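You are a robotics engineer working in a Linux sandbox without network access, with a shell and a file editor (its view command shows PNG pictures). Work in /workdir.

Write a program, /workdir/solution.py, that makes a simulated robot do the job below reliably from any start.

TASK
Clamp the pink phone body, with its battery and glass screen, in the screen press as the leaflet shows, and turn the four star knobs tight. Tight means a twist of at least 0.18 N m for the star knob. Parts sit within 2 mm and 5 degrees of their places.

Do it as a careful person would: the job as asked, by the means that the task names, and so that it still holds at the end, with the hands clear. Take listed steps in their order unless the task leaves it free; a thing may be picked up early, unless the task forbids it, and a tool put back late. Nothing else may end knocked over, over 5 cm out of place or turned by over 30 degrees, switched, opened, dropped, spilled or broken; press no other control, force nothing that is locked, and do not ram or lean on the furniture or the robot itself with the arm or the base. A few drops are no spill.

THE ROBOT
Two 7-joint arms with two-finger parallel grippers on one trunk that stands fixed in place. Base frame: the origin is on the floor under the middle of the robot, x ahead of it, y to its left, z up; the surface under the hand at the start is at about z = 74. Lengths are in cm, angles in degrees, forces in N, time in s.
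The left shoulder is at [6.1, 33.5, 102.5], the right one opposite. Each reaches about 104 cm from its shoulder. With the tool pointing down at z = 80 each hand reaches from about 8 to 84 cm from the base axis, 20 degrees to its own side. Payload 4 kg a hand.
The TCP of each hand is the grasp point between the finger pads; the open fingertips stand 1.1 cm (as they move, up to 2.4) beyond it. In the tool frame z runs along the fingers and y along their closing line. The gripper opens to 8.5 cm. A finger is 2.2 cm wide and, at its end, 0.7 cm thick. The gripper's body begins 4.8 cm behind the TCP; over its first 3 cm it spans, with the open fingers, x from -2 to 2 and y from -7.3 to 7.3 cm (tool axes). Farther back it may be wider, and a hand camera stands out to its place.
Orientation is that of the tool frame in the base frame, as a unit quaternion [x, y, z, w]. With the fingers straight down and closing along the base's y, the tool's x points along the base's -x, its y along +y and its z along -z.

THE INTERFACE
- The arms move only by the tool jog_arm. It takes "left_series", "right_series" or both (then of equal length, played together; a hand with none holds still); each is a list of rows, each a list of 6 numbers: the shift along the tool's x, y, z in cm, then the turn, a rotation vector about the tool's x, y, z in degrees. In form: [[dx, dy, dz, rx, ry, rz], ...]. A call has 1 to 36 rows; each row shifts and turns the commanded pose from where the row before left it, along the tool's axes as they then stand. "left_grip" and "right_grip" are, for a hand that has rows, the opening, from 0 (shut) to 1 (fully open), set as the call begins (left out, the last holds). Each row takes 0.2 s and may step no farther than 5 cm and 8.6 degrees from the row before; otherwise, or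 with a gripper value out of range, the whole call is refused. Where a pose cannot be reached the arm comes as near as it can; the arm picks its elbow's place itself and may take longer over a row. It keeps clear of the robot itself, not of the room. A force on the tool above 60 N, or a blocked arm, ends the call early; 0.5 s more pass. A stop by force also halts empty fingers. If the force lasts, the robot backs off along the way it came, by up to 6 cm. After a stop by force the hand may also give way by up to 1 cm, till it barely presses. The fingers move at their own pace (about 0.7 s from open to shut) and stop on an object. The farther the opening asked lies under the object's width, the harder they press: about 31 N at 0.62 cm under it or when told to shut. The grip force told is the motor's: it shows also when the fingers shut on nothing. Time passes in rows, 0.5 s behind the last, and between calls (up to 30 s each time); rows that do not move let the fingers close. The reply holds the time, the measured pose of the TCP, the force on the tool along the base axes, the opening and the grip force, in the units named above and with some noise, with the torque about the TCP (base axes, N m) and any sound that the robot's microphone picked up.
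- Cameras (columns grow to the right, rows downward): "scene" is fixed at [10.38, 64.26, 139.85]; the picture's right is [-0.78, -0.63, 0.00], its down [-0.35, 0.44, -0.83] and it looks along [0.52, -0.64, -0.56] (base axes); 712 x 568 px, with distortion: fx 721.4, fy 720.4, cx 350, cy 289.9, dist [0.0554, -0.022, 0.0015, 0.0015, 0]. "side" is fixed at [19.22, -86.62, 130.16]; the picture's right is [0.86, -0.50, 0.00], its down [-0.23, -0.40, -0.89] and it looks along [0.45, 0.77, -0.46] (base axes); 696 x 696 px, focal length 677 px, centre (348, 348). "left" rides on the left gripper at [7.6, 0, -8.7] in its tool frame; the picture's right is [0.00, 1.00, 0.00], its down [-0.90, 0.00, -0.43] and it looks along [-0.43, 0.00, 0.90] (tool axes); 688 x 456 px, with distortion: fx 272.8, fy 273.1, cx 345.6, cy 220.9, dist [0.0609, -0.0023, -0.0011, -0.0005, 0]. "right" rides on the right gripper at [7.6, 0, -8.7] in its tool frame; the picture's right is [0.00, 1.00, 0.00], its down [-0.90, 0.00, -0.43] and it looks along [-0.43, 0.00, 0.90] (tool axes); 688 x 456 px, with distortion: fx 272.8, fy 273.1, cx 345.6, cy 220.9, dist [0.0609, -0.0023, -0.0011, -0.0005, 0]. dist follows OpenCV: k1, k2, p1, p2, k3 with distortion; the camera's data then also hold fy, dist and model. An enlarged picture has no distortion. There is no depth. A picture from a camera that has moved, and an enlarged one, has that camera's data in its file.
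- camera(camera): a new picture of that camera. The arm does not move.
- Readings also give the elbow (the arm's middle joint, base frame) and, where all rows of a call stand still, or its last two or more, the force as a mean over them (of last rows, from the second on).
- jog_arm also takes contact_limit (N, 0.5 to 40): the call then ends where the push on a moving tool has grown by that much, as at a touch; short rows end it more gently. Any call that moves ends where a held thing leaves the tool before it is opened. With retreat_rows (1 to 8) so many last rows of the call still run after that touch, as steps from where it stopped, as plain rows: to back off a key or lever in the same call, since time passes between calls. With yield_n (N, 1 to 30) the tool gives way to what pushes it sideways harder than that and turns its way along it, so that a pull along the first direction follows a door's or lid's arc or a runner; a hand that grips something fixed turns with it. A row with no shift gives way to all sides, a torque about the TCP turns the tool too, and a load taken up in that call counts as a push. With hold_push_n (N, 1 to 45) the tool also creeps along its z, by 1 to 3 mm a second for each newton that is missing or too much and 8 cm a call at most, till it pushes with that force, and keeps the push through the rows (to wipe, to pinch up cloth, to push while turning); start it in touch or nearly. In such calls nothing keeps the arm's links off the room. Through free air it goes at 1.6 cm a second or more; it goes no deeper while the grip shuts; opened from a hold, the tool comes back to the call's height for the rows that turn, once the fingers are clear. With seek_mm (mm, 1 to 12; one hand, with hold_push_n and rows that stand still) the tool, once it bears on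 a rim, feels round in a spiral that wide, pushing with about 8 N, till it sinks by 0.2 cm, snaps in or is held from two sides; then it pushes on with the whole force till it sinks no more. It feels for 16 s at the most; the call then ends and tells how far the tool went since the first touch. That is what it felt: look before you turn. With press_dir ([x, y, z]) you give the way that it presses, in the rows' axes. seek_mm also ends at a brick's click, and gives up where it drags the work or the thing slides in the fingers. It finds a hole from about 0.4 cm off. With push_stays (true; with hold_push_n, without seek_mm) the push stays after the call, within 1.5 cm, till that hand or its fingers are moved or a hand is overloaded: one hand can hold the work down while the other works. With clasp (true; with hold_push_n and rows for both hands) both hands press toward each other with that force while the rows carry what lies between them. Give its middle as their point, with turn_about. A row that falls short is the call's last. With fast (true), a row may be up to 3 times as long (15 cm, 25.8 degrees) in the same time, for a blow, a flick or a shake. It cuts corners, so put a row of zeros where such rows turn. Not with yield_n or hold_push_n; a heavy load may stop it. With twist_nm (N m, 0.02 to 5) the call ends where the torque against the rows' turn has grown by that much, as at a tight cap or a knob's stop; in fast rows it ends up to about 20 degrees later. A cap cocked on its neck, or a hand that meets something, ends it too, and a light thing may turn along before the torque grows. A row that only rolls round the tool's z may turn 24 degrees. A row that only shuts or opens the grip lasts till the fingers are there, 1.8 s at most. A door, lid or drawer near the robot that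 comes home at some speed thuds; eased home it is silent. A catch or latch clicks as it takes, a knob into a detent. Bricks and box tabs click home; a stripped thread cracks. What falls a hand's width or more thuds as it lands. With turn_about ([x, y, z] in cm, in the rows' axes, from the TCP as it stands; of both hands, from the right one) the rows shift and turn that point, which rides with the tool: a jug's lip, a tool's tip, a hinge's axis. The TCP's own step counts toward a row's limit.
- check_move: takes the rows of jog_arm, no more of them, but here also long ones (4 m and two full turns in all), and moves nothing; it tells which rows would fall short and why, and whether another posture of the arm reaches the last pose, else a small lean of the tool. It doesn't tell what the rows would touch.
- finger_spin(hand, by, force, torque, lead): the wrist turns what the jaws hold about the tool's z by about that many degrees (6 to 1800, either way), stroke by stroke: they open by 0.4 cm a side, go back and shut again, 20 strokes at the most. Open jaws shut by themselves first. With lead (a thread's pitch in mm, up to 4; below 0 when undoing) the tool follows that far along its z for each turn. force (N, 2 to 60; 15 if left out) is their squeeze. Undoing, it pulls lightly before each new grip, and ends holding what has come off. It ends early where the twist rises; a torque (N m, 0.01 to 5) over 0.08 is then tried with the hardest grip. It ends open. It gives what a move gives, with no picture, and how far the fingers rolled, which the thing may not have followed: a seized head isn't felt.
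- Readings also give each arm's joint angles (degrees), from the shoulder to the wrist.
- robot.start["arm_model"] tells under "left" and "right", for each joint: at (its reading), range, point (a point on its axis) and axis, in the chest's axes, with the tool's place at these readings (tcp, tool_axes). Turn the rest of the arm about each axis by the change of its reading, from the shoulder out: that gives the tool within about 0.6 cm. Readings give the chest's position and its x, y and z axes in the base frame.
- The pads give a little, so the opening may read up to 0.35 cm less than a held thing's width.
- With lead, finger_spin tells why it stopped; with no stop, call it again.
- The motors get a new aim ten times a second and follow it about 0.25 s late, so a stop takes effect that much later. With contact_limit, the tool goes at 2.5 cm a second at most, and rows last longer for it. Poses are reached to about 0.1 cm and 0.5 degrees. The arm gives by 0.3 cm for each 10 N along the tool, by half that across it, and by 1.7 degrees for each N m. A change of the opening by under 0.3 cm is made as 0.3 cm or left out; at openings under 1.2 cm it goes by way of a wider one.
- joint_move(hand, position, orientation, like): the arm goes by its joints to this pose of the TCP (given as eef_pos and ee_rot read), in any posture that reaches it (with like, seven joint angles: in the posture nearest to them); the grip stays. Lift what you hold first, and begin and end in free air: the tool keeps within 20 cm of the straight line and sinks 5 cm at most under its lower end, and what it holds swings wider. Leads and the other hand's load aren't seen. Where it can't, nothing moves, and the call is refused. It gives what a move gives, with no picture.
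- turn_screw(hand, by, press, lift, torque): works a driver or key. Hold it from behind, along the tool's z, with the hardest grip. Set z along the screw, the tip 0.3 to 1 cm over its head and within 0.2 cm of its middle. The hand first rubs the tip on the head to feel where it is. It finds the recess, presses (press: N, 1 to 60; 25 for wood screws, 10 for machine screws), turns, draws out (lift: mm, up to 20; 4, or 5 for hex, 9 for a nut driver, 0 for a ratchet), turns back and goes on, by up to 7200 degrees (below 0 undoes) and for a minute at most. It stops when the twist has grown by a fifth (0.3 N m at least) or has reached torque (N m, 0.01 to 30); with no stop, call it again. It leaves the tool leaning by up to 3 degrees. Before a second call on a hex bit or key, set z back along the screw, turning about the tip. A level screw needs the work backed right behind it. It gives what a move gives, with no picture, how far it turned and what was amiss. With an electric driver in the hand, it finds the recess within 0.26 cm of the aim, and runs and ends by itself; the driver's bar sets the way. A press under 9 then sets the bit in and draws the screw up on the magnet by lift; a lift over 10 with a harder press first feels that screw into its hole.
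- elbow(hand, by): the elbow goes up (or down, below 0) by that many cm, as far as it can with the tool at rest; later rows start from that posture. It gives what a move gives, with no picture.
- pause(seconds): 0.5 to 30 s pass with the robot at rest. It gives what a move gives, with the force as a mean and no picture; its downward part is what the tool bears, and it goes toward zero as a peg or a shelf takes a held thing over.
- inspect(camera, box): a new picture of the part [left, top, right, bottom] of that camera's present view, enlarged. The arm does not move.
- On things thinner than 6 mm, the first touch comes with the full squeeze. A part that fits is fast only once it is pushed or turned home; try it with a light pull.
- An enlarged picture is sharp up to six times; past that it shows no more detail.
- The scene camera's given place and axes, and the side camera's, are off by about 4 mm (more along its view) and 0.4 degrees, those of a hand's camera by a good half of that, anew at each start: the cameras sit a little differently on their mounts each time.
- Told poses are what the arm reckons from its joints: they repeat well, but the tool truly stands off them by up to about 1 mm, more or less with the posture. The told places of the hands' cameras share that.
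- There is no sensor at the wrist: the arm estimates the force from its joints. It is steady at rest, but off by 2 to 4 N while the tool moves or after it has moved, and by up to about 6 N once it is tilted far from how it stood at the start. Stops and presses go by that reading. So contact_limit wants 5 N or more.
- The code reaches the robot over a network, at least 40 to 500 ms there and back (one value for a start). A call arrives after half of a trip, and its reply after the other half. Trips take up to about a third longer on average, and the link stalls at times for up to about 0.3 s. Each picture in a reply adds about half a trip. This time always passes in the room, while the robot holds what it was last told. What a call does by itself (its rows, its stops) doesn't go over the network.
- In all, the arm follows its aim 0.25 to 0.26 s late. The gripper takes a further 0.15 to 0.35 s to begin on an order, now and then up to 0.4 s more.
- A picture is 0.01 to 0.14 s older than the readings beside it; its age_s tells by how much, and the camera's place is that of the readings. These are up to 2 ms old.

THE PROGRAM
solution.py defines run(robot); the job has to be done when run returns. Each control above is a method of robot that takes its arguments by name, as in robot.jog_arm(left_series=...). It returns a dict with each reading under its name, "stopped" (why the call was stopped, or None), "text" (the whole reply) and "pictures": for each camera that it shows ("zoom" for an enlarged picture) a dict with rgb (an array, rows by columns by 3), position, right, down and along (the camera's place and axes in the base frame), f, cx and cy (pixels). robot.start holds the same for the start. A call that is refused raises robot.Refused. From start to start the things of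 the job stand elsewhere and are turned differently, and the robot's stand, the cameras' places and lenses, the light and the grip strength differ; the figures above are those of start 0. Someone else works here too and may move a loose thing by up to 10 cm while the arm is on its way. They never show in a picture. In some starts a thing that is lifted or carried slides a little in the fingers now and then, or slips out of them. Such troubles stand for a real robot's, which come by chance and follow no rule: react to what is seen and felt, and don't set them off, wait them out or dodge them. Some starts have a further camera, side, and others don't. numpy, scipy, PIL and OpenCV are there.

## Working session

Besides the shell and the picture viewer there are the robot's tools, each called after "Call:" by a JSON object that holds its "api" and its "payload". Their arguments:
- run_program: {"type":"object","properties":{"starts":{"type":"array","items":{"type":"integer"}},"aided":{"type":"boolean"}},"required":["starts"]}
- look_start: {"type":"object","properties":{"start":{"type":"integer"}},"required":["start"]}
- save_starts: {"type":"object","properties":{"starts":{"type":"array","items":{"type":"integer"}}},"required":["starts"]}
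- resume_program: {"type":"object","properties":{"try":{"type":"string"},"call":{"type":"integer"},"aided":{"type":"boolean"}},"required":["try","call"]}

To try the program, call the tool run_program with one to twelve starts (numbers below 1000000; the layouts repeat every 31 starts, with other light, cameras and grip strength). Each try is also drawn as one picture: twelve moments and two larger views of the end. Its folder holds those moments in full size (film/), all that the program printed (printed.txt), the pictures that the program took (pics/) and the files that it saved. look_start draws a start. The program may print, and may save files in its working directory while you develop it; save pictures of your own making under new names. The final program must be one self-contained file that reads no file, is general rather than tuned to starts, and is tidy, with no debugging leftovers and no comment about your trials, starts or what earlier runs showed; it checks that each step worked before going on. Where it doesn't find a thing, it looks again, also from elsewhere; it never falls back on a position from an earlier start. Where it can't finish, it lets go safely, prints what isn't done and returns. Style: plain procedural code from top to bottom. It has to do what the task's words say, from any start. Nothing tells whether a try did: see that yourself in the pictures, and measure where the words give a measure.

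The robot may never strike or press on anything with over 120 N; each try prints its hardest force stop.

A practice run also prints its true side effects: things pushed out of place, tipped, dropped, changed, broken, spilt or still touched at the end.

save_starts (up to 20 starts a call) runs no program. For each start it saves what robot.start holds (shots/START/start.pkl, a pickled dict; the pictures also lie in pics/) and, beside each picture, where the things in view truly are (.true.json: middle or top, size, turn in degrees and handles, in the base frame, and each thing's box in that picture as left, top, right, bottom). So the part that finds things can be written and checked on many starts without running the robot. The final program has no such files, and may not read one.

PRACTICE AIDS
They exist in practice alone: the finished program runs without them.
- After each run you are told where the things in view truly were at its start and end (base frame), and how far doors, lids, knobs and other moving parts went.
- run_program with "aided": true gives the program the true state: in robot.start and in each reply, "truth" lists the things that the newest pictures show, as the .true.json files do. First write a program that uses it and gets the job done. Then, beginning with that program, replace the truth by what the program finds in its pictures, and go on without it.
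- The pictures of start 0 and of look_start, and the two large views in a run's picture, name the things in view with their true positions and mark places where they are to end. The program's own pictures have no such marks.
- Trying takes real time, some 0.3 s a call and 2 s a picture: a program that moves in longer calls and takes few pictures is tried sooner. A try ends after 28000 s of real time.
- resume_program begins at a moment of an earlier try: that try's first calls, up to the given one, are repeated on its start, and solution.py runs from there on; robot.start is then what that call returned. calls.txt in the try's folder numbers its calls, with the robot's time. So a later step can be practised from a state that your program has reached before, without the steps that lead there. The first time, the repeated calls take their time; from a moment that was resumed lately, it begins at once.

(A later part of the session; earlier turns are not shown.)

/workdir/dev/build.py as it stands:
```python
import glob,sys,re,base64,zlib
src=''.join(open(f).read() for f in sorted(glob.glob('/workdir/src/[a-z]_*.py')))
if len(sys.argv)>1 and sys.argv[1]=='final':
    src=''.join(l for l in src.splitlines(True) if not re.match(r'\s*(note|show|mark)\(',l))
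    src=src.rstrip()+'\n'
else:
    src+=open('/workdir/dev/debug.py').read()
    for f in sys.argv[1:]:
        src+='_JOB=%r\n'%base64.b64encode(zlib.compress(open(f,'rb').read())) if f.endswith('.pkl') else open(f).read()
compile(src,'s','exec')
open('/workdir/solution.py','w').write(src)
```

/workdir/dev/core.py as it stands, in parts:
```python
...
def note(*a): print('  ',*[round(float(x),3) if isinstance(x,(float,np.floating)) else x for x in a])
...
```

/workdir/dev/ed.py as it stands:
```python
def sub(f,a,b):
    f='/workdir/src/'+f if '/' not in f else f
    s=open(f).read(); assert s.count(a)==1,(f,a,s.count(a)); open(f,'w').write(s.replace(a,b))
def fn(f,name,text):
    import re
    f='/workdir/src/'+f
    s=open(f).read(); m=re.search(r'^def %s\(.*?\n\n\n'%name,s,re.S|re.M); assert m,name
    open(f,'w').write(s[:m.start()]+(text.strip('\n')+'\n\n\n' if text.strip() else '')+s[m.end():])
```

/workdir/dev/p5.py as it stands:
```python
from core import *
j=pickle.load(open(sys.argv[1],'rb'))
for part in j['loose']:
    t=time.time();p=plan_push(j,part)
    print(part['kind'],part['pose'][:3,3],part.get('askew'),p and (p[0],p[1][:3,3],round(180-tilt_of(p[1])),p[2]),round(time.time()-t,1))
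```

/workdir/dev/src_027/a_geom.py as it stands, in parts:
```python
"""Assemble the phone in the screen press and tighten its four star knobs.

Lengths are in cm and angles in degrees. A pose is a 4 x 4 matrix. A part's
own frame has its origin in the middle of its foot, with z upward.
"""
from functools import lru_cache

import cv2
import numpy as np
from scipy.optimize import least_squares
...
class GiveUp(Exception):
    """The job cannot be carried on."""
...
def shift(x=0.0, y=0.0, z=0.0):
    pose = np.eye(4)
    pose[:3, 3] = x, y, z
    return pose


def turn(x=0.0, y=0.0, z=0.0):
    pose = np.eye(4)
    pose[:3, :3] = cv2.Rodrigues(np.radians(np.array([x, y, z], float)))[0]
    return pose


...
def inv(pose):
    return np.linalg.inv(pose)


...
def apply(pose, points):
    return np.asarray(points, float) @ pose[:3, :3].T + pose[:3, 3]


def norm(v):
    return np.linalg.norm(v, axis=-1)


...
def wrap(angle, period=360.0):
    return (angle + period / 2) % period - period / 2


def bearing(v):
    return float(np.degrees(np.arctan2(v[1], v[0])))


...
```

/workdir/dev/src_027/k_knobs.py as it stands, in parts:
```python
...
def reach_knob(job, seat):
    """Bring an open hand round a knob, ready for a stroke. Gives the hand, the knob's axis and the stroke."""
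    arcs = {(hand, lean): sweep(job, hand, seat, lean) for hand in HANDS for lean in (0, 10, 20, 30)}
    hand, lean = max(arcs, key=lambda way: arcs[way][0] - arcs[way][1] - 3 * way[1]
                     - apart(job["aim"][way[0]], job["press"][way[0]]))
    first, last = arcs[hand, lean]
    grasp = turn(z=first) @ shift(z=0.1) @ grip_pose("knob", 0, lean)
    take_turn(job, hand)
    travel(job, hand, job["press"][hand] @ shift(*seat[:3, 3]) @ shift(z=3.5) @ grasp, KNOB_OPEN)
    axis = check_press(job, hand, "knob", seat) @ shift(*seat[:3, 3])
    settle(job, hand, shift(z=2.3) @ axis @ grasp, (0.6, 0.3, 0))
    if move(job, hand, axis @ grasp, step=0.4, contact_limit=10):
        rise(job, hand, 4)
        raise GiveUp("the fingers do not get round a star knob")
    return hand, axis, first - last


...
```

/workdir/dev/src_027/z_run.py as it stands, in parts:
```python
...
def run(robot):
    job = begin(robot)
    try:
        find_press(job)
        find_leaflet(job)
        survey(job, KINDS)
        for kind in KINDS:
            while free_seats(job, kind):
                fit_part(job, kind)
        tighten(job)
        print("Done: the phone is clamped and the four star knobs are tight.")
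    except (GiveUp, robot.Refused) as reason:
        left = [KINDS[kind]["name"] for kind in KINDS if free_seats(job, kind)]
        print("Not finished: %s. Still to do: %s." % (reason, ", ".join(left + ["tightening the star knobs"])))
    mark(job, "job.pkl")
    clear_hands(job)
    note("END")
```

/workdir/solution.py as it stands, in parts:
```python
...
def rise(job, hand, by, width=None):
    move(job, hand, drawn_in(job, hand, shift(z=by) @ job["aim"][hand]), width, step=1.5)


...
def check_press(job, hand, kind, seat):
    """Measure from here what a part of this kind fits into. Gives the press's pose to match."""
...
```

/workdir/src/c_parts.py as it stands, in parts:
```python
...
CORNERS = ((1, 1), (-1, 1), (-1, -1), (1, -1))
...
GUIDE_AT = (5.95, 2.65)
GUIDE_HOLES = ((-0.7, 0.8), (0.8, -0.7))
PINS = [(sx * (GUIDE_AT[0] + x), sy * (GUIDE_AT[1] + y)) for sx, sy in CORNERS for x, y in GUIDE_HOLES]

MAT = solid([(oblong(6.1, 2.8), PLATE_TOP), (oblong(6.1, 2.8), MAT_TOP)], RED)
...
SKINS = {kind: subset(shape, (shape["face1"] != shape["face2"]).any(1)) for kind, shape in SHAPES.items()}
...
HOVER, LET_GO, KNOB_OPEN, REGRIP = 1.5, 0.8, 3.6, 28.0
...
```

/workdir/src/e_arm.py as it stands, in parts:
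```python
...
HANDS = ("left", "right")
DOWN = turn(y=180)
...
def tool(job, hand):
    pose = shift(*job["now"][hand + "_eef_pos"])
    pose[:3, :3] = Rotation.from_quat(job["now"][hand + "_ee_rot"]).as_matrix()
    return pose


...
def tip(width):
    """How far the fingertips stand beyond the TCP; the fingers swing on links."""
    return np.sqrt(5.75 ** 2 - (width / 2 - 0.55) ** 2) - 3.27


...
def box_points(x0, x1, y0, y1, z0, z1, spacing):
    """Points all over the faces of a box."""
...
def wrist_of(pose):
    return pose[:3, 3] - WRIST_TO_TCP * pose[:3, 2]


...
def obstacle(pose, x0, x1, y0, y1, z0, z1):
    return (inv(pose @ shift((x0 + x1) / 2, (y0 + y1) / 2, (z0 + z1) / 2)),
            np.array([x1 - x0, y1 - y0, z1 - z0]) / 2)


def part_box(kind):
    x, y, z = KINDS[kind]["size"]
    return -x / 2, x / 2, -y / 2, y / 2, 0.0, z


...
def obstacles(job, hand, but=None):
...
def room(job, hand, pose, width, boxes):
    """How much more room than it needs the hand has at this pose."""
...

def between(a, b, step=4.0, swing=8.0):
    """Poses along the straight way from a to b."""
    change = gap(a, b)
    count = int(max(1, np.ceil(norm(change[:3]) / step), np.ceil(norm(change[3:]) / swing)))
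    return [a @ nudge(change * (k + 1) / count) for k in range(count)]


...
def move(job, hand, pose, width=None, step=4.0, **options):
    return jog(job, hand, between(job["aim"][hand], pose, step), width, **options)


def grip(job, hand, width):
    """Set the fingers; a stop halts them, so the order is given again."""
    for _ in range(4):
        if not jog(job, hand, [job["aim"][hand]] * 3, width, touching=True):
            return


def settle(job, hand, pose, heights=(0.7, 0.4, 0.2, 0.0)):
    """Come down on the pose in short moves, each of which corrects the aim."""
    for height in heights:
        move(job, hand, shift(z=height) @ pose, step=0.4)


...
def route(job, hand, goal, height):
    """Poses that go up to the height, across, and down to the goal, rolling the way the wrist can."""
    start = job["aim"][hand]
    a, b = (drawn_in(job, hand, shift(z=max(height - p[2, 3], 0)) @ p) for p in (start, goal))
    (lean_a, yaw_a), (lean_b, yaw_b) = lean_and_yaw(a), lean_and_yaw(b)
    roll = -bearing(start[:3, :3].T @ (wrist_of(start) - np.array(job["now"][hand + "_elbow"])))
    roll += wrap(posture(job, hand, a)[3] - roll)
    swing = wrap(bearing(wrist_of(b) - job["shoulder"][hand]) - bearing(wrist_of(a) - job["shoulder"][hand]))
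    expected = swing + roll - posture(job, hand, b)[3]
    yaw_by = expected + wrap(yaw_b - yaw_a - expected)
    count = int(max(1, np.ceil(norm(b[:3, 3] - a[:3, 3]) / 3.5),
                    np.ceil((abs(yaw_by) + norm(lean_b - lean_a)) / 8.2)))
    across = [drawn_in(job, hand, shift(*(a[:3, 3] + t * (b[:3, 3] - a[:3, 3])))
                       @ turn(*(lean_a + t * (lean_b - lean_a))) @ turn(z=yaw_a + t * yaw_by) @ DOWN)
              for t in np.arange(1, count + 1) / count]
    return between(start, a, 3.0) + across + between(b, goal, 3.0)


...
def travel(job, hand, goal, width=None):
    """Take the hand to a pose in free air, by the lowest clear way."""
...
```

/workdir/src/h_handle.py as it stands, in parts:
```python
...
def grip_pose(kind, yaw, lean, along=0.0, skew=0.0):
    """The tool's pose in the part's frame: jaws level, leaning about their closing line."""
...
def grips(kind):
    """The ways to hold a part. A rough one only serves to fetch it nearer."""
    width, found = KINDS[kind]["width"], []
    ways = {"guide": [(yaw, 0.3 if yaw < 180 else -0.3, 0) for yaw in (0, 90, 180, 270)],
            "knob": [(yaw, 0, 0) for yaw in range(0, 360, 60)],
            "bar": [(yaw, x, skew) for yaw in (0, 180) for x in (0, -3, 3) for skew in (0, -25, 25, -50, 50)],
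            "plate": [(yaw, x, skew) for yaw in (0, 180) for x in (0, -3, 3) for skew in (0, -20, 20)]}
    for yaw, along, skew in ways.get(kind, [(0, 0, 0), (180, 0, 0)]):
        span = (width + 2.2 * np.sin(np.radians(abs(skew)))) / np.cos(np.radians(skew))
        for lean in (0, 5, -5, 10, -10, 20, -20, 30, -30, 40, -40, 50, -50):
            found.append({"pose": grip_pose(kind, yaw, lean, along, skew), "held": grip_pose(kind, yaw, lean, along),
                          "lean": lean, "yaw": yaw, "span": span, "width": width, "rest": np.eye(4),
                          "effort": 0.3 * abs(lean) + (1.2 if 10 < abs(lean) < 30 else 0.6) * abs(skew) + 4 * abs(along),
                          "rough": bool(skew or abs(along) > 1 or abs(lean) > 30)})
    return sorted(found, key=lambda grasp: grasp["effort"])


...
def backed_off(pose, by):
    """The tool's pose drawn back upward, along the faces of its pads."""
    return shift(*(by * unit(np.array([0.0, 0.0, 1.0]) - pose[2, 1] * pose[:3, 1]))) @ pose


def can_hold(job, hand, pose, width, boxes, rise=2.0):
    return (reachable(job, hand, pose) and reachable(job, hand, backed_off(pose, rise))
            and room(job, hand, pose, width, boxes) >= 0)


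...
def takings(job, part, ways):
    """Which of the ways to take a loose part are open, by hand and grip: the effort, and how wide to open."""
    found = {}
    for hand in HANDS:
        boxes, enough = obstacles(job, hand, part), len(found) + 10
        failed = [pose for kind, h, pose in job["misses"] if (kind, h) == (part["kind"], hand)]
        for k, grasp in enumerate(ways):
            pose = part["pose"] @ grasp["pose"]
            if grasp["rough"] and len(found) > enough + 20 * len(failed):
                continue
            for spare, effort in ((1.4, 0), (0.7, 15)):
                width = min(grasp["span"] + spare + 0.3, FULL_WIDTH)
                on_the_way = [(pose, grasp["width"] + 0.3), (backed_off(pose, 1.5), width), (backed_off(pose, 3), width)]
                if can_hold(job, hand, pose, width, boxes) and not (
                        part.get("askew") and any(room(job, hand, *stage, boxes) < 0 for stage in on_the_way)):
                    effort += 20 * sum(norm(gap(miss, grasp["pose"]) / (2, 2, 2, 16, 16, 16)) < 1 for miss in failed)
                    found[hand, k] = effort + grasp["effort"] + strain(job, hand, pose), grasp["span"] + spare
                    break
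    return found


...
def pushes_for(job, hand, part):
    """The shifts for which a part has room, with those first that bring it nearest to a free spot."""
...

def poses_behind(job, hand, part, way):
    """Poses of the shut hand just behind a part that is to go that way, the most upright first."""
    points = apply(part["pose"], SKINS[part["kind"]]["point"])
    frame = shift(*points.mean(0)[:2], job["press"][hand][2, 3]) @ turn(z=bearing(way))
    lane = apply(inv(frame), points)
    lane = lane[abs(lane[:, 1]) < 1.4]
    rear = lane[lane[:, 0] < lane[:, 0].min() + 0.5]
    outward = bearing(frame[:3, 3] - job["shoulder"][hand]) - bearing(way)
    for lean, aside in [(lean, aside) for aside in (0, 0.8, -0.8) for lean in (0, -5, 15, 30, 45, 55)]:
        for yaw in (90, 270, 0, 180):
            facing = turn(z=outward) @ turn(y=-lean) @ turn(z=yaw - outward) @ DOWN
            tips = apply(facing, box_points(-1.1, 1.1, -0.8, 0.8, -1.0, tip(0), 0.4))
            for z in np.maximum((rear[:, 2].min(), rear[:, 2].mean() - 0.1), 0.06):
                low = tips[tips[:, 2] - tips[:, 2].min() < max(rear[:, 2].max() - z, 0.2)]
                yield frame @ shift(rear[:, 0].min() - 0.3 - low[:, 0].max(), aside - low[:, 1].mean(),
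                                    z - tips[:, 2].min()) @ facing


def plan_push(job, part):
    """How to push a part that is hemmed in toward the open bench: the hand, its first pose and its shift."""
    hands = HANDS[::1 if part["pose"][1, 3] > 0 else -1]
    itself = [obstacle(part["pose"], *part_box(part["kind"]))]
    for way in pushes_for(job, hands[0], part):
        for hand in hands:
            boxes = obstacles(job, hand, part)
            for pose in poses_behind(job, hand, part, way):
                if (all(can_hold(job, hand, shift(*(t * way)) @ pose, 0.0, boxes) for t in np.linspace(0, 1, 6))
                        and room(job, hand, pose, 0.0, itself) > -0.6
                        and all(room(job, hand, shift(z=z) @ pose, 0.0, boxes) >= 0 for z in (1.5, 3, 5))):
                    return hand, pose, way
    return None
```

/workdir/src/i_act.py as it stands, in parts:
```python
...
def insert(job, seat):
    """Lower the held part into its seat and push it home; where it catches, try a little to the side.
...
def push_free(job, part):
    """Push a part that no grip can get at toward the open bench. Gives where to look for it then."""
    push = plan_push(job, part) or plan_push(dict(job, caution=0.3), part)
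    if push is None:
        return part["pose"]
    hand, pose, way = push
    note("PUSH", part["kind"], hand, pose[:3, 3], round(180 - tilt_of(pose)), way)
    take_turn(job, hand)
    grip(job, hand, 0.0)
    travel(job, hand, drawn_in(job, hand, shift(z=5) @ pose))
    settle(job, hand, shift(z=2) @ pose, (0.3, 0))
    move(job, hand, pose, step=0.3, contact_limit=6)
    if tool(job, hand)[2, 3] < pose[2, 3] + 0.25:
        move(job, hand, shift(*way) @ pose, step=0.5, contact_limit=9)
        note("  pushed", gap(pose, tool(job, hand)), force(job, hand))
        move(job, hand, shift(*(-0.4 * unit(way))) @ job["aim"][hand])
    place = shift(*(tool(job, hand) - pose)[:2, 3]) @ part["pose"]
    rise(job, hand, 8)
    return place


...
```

View /workdir/view/a.png

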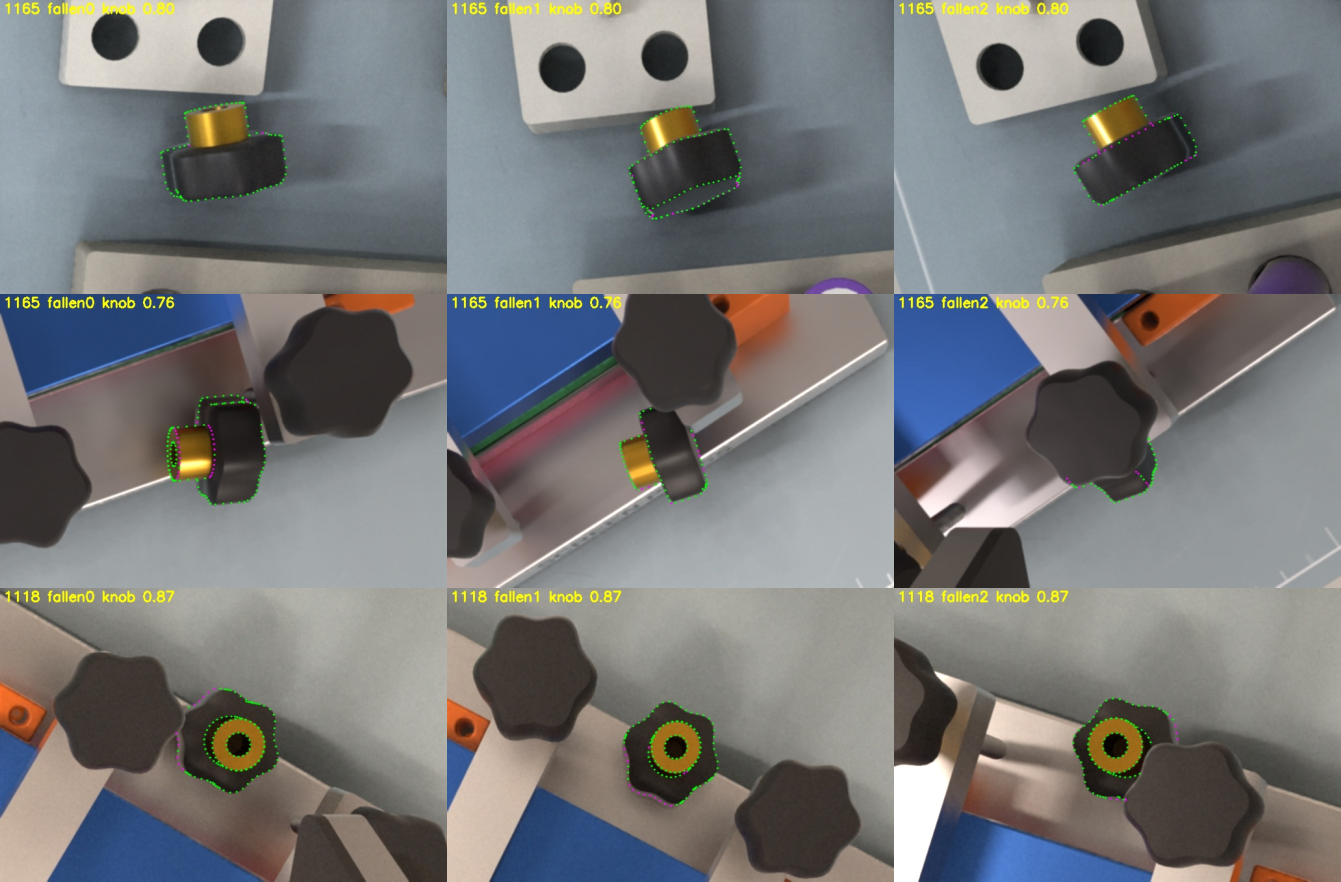

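```bash
cd /workdir; python - <<'E'
import sys; sys.path.insert(0,'dev')
from ed import *
fn('h_handle.py','poses_behind','''def pushing_poses(job, hand, part, way):
    """Poses of the shut hand for shifting a part that way: just behind it, or else on top of a small one."""
    points = apply(part["pose"], SKINS[part["kind"]]["point"])
    frame = shift(*points.mean(0)[:2], job["press"][hand][2, 3]) @ turn(z=bearing(way))
    lane = apply(inv(frame), points)
    lane = lane[abs(lane[:, 1]) < 1.4]
    rear, top = lane[lane[:, 0] < lane[:, 0].min() + 0.5], lane[lane[:, 2] > lane[:, 2].max() - 0.15].mean(0)
    outward = bearing(frame[:3, 3] - job["shoulder"][hand]) - bearing(way)
    behind, on_top = [], []
    for aside, lean, yaw in product((0, 0.8, -0.8), (0, -5, 15, 30, 45, 55), (90, 270, 0, 180)):
        facing = turn(z=outward) @ turn(y=-lean) @ turn(z=yaw - outward) @ DOWN
        tips = apply(facing, box_points(-1.1, 1.1, -0.8, 0.8, -1.0, tip(0), 0.4))
        for z in np.maximum((rear[:, 2].min(), rear[:, 2].mean() - 0.1), 0.06):
            low = tips[tips[:, 2] - tips[:, 2].min() < max(rear[:, 2].max() - z, 0.2)]
            behind.append(frame @ shift(rear[:, 0].min() - 0.3 - low[:, 0].max(), aside - low[:, 1].mean(),
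                                        z - tips[:, 2].min()) @ facing)
        if part["kind"] in ("guide", "knob") and lean < 20:
            on_top.append(frame @ shift(*(top + (-0.3, aside, -0.15))) @ facing @ shift(z=-tip(0)))
    itself = [obstacle(part["pose"], *part_box(part["kind"]))]
    return [pose for pose in behind if room(job, hand, pose, 0.0, itself) > -0.6] + on_top
''')
fn('h_handle.py','plan_push','''def plan_push(job, part):
    """How to push a part that is hemmed in toward the open bench: the hand, its first pose and its shift."""
    hands = HANDS[::1 if part["pose"][1, 3] > 0 else -1]
    for way, hand in product(pushes_for(job, hands[0], part), hands):
        boxes = obstacles(job, hand, part)
        for pose in pushing_poses(job, hand, part, way):
            if (all(can_hold(job, hand, shift(*(t * way)) @ pose, 0.0, boxes) for t in np.linspace(0, 1, 6))
                    and all(room(job, hand, shift(z=z) @ pose, 0.0, boxes) >= 0 for z in (1.5, 3, 5))):
                return hand, pose, way
    return None
''')
sub('a_geom.py','from functools import lru_cache\n','from functools import lru_cache\nfrom itertools import product\n')
sub('i_act.py','''    if tool(job, hand)[2, 3] < pose[2, 3] + 0.25:
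        move(job, hand, shift(*way) @ pose, step=0.5, contact_limit=9)''','''    if tool(job, hand)[2, 3] < pose[2, 3] + 0.35:
        move(job, hand, pose, touching=True)
        move(job, hand, shift(*way) @ pose, step=0.5, contact_limit=10)''')
E
for s in 38 46 49; do python dev/p5.py runs/029_start$s/job.pkl; ls runs/029_start$s/job_*.pkl | tail -n 2; done; python dev/p5.py runs/027_start43/job.pkl; cat dev/xr.py
```

```text
knob [ 62.173 -37.289  75.453] True ('right', array([ 60.784, -37.971,  79.169]), 0, array([0.035, 8.   , 0.   ])) 0.3
runs/029_start38/job_0941.pkl
runs/029_start38/job_1019.pkl
knob [55.081  9.343 76.758] True None 26.9
runs/029_start46/job_1043.pkl
runs/029_start46/job_1069.pkl
knob [66.212 -5.289 77.457] True ('right', array([65.939, -5.166, 79.724]), 0, array([ 5.47 , -2.465,  0.   ])) 8.8
runs/029_start49/job_0996.pkl
runs/029_start49/job_1022.pkl
knob [68.787 -3.034 74.501] True ('right', array([69.5  , -3.311, 78.987]), 0, array([ 0.003, -8.   ,  0.   ])) 0.4

def run(robot):
    job=resumed(robot)
    try:
        n=0
        for kind in KINDS:
            while free_seats(job,kind) and n<3:
                fit_part(job,kind);n+=1
    except GiveUp as e: print(e)
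    clear_hands(job);finish()
```

```bash
cd /workdir; python - <<'E'
import sys; sys.path.insert(0,'dev')
from ed import *
sub('h_handle.py','''    lane = apply(inv(frame), points)
    lane = lane[abs(lane[:, 1]) < 1.4]
    rear, top = lane[lane[:, 0] < lane[:, 0].min() + 0.5], lane[lane[:, 2] > lane[:, 2].max() - 0.15].mean(0)
''','''    points = apply(inv(frame), points)
    lane = points[abs(points[:, 1]) < 1.4]
    rear = lane[lane[:, 0] < lane[:, 0].min() + 0.5]
''')
sub('h_handle.py','''            on_top.append(frame @ shift(*(top + (-0.3, aside, -0.15))) @ facing @ shift(z=-tip(0)))
''','''            top = points[abs(points[:, 1] - 2 * aside) < 0.9, 2].max(initial=0.5)
            on_top.append(frame @ shift(-0.2, 2 * aside, top - 0.15) @ facing @ shift(z=-tip(0)))
''')
E
for s in 38 46 49; do python dev/p5.py runs/029_start$s/job.pkl; done; python dev/build.py runs/029_start46/job_1069.pkl dev/xr.py
```

```text
knob [ 62.173 -37.289  75.453] True ('right', array([ 60.939, -37.821,  79.225]), 0, array([0.035, 8.   , 0.   ])) 0.3
knob [55.081  9.343 76.758] True ('left', array([53.825,  9.415, 80.314]), 0, array([-5.867, -5.438,  0.   ])) 1.4
knob [66.212 -5.289 77.457] True ('right', array([66.046, -5.209, 79.77 ]), 0, array([ 5.47 , -2.465,  0.   ])) 8.7
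```

Call:
{"api": "resume_program", "payload": {"try": "029_start46", "call": 1069}}

```text
start 46: the program ran to its end; ended at 2402 s after 119 calls; force stops 0; side effects: none; picture: runs/030_start46/film.png
truly, at the start (base frame, cm): corner guide middle [41.3, 11.4, 75.2], turned -45.0 degrees; corner guide middle [52.7, -4.2, 75.2], turned -160.0 degrees; corner guide middle [72.6, -21.6, 75.2], turned 127.0 degrees; corner guide middle [70.4, 9.0, 75.2], turned -177.0 degrees; pink phone body middle [47.5, 37.6, 75.3], turned -9.0 degrees; slim battery middle [46.1, 28.7, 75.2], turned -9.0 degrees; glass screen middle [69.7, 38.6, 75.1], turned -21.0 degrees; foam pad middle [66.5, 30.2, 75.3], turned -21.0 degrees; pressure plate middle [54.3, -26.4, 74.5], turned -165.0 degrees; cross bar middle [64.4, -5.9, 74.5], turned -56.0 degrees; cross bar middle [83.5, -22.9, 74.5], turned 147.0 degrees; star knob middle [45.4, -8.8, 75.0], turned -126.0 degrees; star knob middle [59.1, -14.7, 75.0], turned 120.0 degrees; star knob middle [65.1, -13.7, 75.0], turned 104.0 degrees; star knob middle [73.0, -14.5, 75.0], turned 141.0 degrees; parts rest middle [46.8, 33.2, 74.5], turned -99.0 degrees
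truly, at the end (base frame, cm): corner guide middle [57.8, 4.1, 76.6], turned -89.0 degrees; corner guide middle [57.8, 16.0, 76.6], turned -180.0 degrees; corner guide middle [63.2, 16.0, 76.6], turned 0.0 degrees; corner guide middle [63.2, 4.1, 76.6], turned -90.0 degrees; pink phone body middle [60.5, 10.0, 75.9], turned -90.0 degrees; slim battery middle [60.6, 11.2, 76.1], turned -90.0 degrees; glass screen middle [60.5, 10.1, 76.4], turned -90.0 degrees; foam pad middle [60.5, 10.1, 76.8], turned -91.0 degrees; pressure plate middle [60.6, 10.1, 77.6], turned -90.0 degrees; cross bar middle [60.4, 6.4, 78.6], turned -89.0 degrees; cross bar middle [60.5, 13.7, 78.6], turned -90.0 degrees; star knob middle [55.7, 6.4, 80.7], turned 98.0 degrees; star knob middle [65.3, 6.4, 80.7], turned -30.0 degrees; star knob middle [65.3, 13.6, 80.7], turned -21.0 degrees; star knob middle [55.7, 13.6, 80.7], turned 36.0 degrees; purple cell middle [52.4, -44.5, 77.6], turned -90.0 degrees
[0 0s] NOPLAN knob; [0 0s] PUSH knob right [53.71  9.21 80.23] 15 [-7.08 -3.72  0.  ]; [84 2323s] ASIDE knob [44.5   8.   74.05] 4 0.0 cpu 36 real 1881
```

```bash
cd /workdir; python dev/build.py final; wc -l solution.py; awk 'length>120{print FILENAME":"FNR": "length}' solution.py; python -m pyflakes solution.py 2>&1 | head; python - <<'E'
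import ast,re,collections,builtins
s=open('solution.py').read();t=ast.parse(s)
loads=collections.Counter(n.id for n in ast.walk(t) if isinstance(n,ast.Name) and isinstance(n.ctx,ast.Load))
top=set()
for n in t.body:
    if isinstance(n,(ast.FunctionDef,ast.ClassDef)): top.add(n.name)
    elif isinstance(n,ast.Assign): top|={x.id for y in n.targets for x in ast.walk(y) if isinstance(x,ast.Name)}
    elif isinstance(n,(ast.Import,ast.ImportFrom)): top|={a.asname or a.name for a in n.names}
print('unused',[k for k in top if not loads[k]])
for f in t.body:
    if isinstance(f,ast.FunctionDef):
        st={n.id for n in ast.walk(f) if isinstance(n,ast.Name) and isinstance(n.ctx,ast.Store)}|{n.arg for n in ast.walk(f) if isinstance(n,ast.arg)}|{n.name for n in ast.walk(f) if isinstance(n,(ast.FunctionDef,ast.ExceptHandler)) and n is not f and n.name}
        ld={n.id for n in ast.walk(f) if isinstance(n,ast.Name) and isinstance(n.ctx,ast.Load)}
        if st-ld-{'_'}: print(f.name,'unused',st-ld-{'_'})
        if ld-st-top-set(dir(builtins)): print(f.name,'undefined',ld-st-top-set(dir(builtins)))
        if st&top: print(f.name,'shadows',st&top)
E
grep -n "#" solution.py | grep -v -- "-----" | cut -c1-170; cat src/b_shapes.py; sed -n 1,94p src/d_vision.py
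```

```text
2155 solution.py
solution.py:1344: 121
solution.py:1481: 121
python3.13: No module named pyflakes
unused ['run', 'PINS']
between shadows {'swing'}
route shadows {'swing'}
grip_pose shadows {'rise'}
can_hold shadows {'rise'}
96:# A shape holds points along its edges, for matching with pictures, and
97:# triangles, for telling which of those points are hidden. An edge's hue is the
98:# way in which the colour changes from its outside to its inside (zero: any).
244:# A skin is the outside of a part that has one tone; of the press, it is the rubber mat.
249:# Over the dark inside of the phone, the battery and the glass can be lighter than their ground.
257:# The open fingers as the hand's camera sees them, with their rounded corner left off.
263:# size: the box round it; period: the turn after which it looks the same; width: between the jaws;
264:# side: the heights between which the jaws can bear; tips: the fingertips' height over its foot;
265:# entry: the height in the press at which it meets its seat; play: the room that it has there;
266:# pushes: the forces with which it is seated, one after the other as far as needed.
1134:MARKED = ("body", "battery", "glass")  # flat parts with a face that has to be up
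1316:# How far the pads reach past the middle of what they bear on, and how far they lie to its side.
1627:        # One picture tells the distance poorly; the height at which the part was taken tells it better.
1981:PITCH, FIRST_THREAD = 0.1, 0.58  # the thread takes a knob at this height over its bar
1982:PULL_UP, FIRM = 45.0, 25.0  # the stroke and the squeeze (N) for tightening
1983:TIGHT, STIFFNESS = 0.18, 0.008  # N m, and N m for each degree of a seated knob
1984:GIVE = 1.7  # degrees that the arm yields for each N m
2099:        # Turning one knob takes load off the others.
# ---------------------------------------------------------------- shapes
# A shape holds points along its edges, for matching with pictures, and
# triangles, for telling which of those points are hidden. An edge's hue is the
# way in which the colour changes from its outside to its inside (zero: any).

ANY, DARK, LIGHT = (0, 0, 0), (-1, -1, -1), (1, 1, 1)
ORANGE, RED, PINK = (1, 0, -2), (1, -1, -1), (1, -1.5, 0)
GREEN, BLUE = (-1, 1, -0.2), (-2, 0, 1)


def ring(outline, z):
    return np.c_[outline, np.full(len(outline), float(z))]


def oblong(hx, hy, radius=0.0, x=0.0, y=0.0):
    points = []
    for k, (sx, sy) in enumerate(((1, 1), (-1, 1), (-1, -1), (1, -1))):
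        for a in np.radians(90 * k + np.linspace(0, 90, 5 if radius > 0.3 else 3 if radius else 1)):
            points.append([x + sx * (hx - radius) + radius * np.cos(a),
                           y + sy * (hy - radius) + radius * np.sin(a)])
    return np.array(points)


def circle(radius, x=0.0, y=0.0, count=16, lobe=0.0):
    a = np.linspace(0, 2 * np.pi, count, endpoint=False)
    r = radius + lobe * np.cos(6 * a)
    return np.c_[x + r * np.cos(a), y + r * np.sin(a)]


def edges(starts, ends, face1, face2, hue, marked, outward=None, spacing=0.25):
    lengths = norm(ends - starts)
    counts = np.ceil(lengths / spacing).astype(int)
    i = np.repeat(np.arange(len(starts)), counts)
    along = np.concatenate([(np.arange(n) + 0.5) / max(n, 1) for n in counts])[:, None]
    outward = unit(face1 + face2) if outward is None else outward
    return {"point": starts[i] + along * (ends - starts)[i], "tangent": unit(ends - starts)[i],
            "face1": face1[i], "face2": face2[i], "outward": outward[i],
            "length": lengths[i] / counts[i], "marked": np.full(len(i), marked),
            "hue": np.tile(unit(np.array(hue, float)), (len(i), 1)),
            "triangle": np.zeros((0, 3, 3))}


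def join(*shapes):
    return {key: np.concatenate([s[key] for s in shapes]) for key in shapes[0]}


def moved(shape, pose):
    out = dict(shape, point=apply(pose, shape["point"]), triangle=apply(pose, shape["triangle"]))
    for key in ("tangent", "face1", "face2", "outward"):
        out[key] = shape[key] @ pose[:3, :3].T
    return out


def subset(shape, keep):
    return {key: value if key == "triangle" else value[keep] for key, value in shape.items()}


def solid(levels, hue, creased=False, spacing=0.25):
    """A body through (outline, z) levels; creased: its top rim shows from all sides."""
    rings = [ring(outline, z) for outline, z in levels]
    after = [np.roll(r, -1, 0) for r in rings]
    up = np.tile([0.0, 0.0, 1.0], (len(rings[0]), 1))
    sides = [unit(np.cross(after[k] - rings[k], rings[k + 1] - rings[k]))
             for k in range(len(rings) - 1)]
    faces = [-up] + sides + [up]
    pieces, triangles = [], []
    for k, r in enumerate(rings):
        top = k == len(rings) - 1
        pieces.append(edges(r, after[k], faces[k], faces[k + 1], hue, creased and top, None, spacing))
        if not top:
            pieces.append(edges(r, rings[k + 1], sides[k], np.roll(sides[k], 1, 0), hue, False,
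                                None, spacing))
            triangles += [np.stack([r, after[k], after[k + 1]], 1),
                          np.stack([r, after[k + 1], rings[k + 1]], 1)]
    for r, way in ((rings[0], -1), (rings[-1], 1)):
        triangles.append(np.stack([np.tile(r[0], (len(r) - 2, 1)), r[1:-1], r[2:]][::way], 1))
    return dict(join(*pieces), triangle=np.concatenate(triangles))


def patch(outline, z, hue, spacing=0.25):
    """The border of a hole or a print on a face that looks upward."""
    r = ring(outline, z)
    after = np.roll(r, -1, 0)
    up = np.tile([0.0, 0.0, 1.0], (len(r), 1))
    return edges(r, after, up, up, hue, True, unit(np.cross(after - r, up)), spacing)


def underside(outline, hue):
    """The same on the foot of a part."""
    return moved(patch(outline[::-1] * (1, -1), 0, hue), turn(x=180))


def block(x0, x1, y0, y1, z0, z1):
    outline = oblong((x1 - x0) / 2, abs(y1 - y0) / 2, 0, (x0 + x1) / 2, (y0 + y1) / 2)
    return solid([(outline, z0), (outline, z1)], ANY, spacing=0.8)


def ell(inset):
    a, b = 1.3 - inset, 0.3 + inset
    return np.array([[a, a], [-a, a], [-a, b], [b, b], [b, -a], [a, -a]])


# ---------------------------------------------------------------- pictures

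def make_shot(picture, correction=None):
    """A picture with its camera's pose and its colour gradients."""
    told = np.eye(4)
    axes = np.array([picture["right"], picture["down"], picture["along"]], float).T
    told[:3, :3] = Rotation.from_matrix(axes).as_matrix()
    told[:3, 3] = picture["position"]
    rgb = cv2.GaussianBlur(np.asarray(picture["rgb"], np.float32), (0, 0), 1.0)
    rgb *= 130.0 / max(float(np.percentile(rgb[::4, ::4].max(2), 70)), 40.0)
    dist = picture.get("dist")
    return {"told": told, "pose": told if correction is None else told @ correction, "rgb": rgb,
            "gx": cv2.Sobel(rgb, cv2.CV_32F, 1, 0) / 8, "gy": cv2.Sobel(rgb, cv2.CV_32F, 0, 1) / 8,
            "f": np.array([picture["f"], picture.get("fy") or picture["f"]], float),
            "centre": np.array([picture["cx"], picture["cy"]], float) - 0.5,
            "dist": None if dist is None else np.array(dist, float),
            "size": np.array(rgb.shape[1::-1]), "cover": np.zeros((0, 3, 3))}


def project(shot, points):
    """Pixels and depths of points; what lies behind the camera falls outside the picture."""
    local = apply(inv(shot["pose"]), points)
    depth = local[..., 2]
    xy = local[..., :2] / np.maximum(depth, 0.05)[..., None]
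    if shot["dist"] is not None:
        k1, k2, p1, p2, k3 = shot["dist"]
        x, y = np.clip(xy[..., 0], -2, 2), np.clip(xy[..., 1], -2, 2)
        r = np.minimum(x * x + y * y, 3.0)
        xy = xy * (1 + k1 * r + k2 * r * r + k3 * r ** 3)[..., None] + np.stack(
            [2 * p1 * x * y + p2 * (r + 2 * x * x), p1 * (r + 2 * y * y) + 2 * p2 * x * y], -1)
    return xy * shot["f"] + shot["centre"], depth


def sample(image, pixels):
    pixels = np.asarray(pixels, np.float32)
    return cv2.remap(image, pixels[..., 0], pixels[..., 1], cv2.INTER_LINEAR)


def in_view(shot, points, margin=4):
    pixels, depth = project(shot, points)
    return (depth > 1) & (pixels > margin).all(-1) & (pixels < shot["size"] - 1 - margin).all(-1)


def hidden(eye, points, triangles):
    """Which points lie behind any of the triangles, seen from the eye."""
    a, b, c = (triangles[:, k] - eye for k in range(3))
    normal = np.cross(b - a, c - a)
    offset = (normal * a).sum(1)
    front = offset < -1e-9
    a, b, c, normal, offset = a[front], b[front], c[front], normal[front], offset[front]
    rays = points - eye
    rays = rays - 0.15 * unit(rays)
    behind = rays @ normal.T < offset
    for p, q in ((a, b), (b, c), (c, a)):
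        behind &= rays @ np.cross(p, q).T <= 0
    return behind.any(1)


def visible(shot, shape, pose, cover=None):
    """The edge points of a shape that the shot should show."""
    eye = apply(inv(pose), shot["pose"][:3, 3])
    toward = unit(eye - shape["point"])
    s1, s2 = (toward * shape["face1"]).sum(1), (toward * shape["face2"]).sum(1)
    keep = (s1 * s2 < 0) | (shape["marked"] & (s1 > 0.1) & (s2 > 0.1))
    shortened = shape["length"] * np.where(s1 == s2, np.interp(s1, (0.2, 0.5), (0.02, 1)), 1)
    seen = subset(dict(shape, length=shortened), keep & in_view(shot, apply(pose, shape["point"])))
    others = shot["cover"] if cover is None else np.concatenate([shot["cover"], cover])
    triangles = np.concatenate([shape["triangle"], apply(inv(pose), others)])
    return subset(seen, ~hidden(eye, seen["point"] + 0.05 * seen["outward"], triangles))


def outline_in(shot, seen, pose):
    """Pixels, outward normals and pixels per cm of the edge points."""
    pixels, depth = project(shot, apply(pose, seen["point"]))
    along = unit(project(shot, apply(pose, seen["point"] + 0.01 * seen["tangent"]))[0] - pixels)
    out = project(shot, apply(pose, seen["point"] + 0.01 * seen["outward"]))[0] - pixels
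    normals = np.c_[along[:, 1], -along[:, 0]]
    normals *= np.where((normals * out).sum(1) < 0, -1.0, 1.0)[:, None]
    return pixels, normals, shot["f"][0] / np.maximum(depth, 1.0)


def edge_strength(shot, pixels, normals, hues):
    """How much each of the pixels (points by trials) looks like that point's edge."""
    gx, gy = sample(shot["gx"], pixels), sample(shot["gy"], pixels)
    nx, ny = (normals[:, k, None, None].astype(np.float32) for k in (0, 1))
    across = -(gx * nx + gy * ny)
    size = norm(across)
    match = (across * hues[:, None].astype(np.float32)).sum(2)
    size = np.where(hues.any(1)[:, None], np.clip(2.5 * match, 0.12 * size, size), size)
    return np.maximum(size - norm(gx * ny - gy * nx), 0)


def find_edges(shot, seen, pose, reach):
    """For each edge point, the likeliest edge within reach of it in the picture."""
```

```bash
cd /workdir; sed -n '1344p;1481p' solution.py; python - <<'E'
import sys,re; sys.path.insert(0,'dev')
from ed import *
sub('c_parts.py','PINS = [(sx * (GUIDE_AT[0] + x), sy * (GUIDE_AT[1] + y)) for sx, sy in CORNERS for x, y in GUIDE_HOLES]\n','')
sub('e_arm.py','def between(a, b, step=4.0, swing=8.0):','def between(a, b, step=4.0, degrees=8.0):')
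sub('e_arm.py','norm(change[3:]) / swing)','norm(change[3:]) / degrees)')
sub('e_arm.py','    swing = wrap(bearing(wrist_of(b)','    slew = wrap(bearing(wrist_of(b)')
sub('e_arm.py','expected = swing + roll','expected = slew + roll')
s=open('src/h_handle.py').read();s=re.sub(r'\brise\b','lift',s);open('src/h_handle.py','w').write(s)
sub('h_handle.py','''            found.append({"pose": grip_pose(kind, yaw, lean, along, skew), "held": grip_pose(kind, yaw, lean, along),
                          "lean": lean, "yaw": yaw, "span": span, "width": width, "rest": np.eye(4),
                          "effort": 0.3 * abs(lean) + (1.2 if 10 < abs(lean) < 30 else 0.6) * abs(skew) + 4 * abs(along),
''','''            effort = 0.3 * abs(lean) + (1.2 if 10 < abs(lean) < 30 else 0.6) * abs(skew) + 4 * abs(along)
            found.append({"pose": grip_pose(kind, yaw, lean, along, skew), "held": grip_pose(kind, yaw, lean, along),
                          "lean": lean, "yaw": yaw, "span": span, "width": width, "rest": np.eye(4), "effort": effort,
''')
sub('h_handle.py','''on_the_way = [(pose, grasp["width"] + 0.3), (backed_off(pose, 1.5), width), (backed_off(pose, 3), width)]''','''on_the_way = [(pose, grasp["width"] + 0.3)] + [(backed_off(pose, by), width) for by in (1.5, 3)]''')
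sub('k_knobs.py','''    travel(job, hand, job["press"][hand] @ shift(*seat[:3, 3]) @ shift(z=3.5) @ grasp, KNOB_OPEN)
    axis = check_press(job, hand, "knob", seat) @ shift(*seat[:3, 3])
    settle(job, hand, shift(z=2.3) @ axis @ grasp, (0.6, 0.3, 0))
    if move(job, hand, axis @ grasp, step=0.4, contact_limit=10):
        rise(job, hand, 4)
        raise GiveUp("the fingers do not get round a star knob")
    return hand, axis, first - last
''','''    for _ in range(4):
        travel(job, hand, job["press"][hand] @ shift(*seat[:3, 3]) @ shift(z=3.5) @ grasp, KNOB_OPEN)
        axis = check_press(job, hand, "knob", seat) @ shift(*seat[:3, 3])
        settle(job, hand, shift(z=2.3) @ axis @ grasp, (0.6, 0.3, 0))
        if not move(job, hand, axis @ grasp, step=0.4, contact_limit=10):
            return hand, axis, first - last
        note("BUMPED", "knob")
        rise(job, hand, 4)
    raise GiveUp("the fingers do not get round a star knob")
''')
sub('z_run.py','except (GiveUp, robot.Refused) as reason','except (GiveUp, ValueError, robot.Refused) as reason')
sub('a_geom.py','''"""Assemble the phone in the screen press and tighten its four star knobs.

''','''"""Assemble the phone in the screen press and tighten its four star knobs.

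The order is the leaflet's: corner guides, phone body, battery, glass screen,
foam pad, pressure plate, cross bars, star knobs. Each part is found by fitting
its edges to the hand cameras' pictures, measured again in the fingers, lowered
by touch and looked at in its seat. One that has slipped or been moved is looked
for and fetched anew.

''')
E
python dev/build.py final; awk 'length>120' solution.py; grep -nE "note|show\(|mark\(|_D\b|open\(" solution.py | cut -c1-150; cp solution.py dev/final_031.py; cp -r src dev/src_031
```

```text
                          "effort": 0.3 * abs(lean) + (1.2 if 10 < abs(lean) < 30 else 0.6) * abs(skew) + 4 * abs(along),
                on_the_way = [(pose, grasp["width"] + 0.3), (backed_off(pose, 1.5), width), (backed_off(pose, 3), width)]
1282:    """Look for a part that may lie anyhow near the pose, widely and then closely, and note it if it is there."""
```

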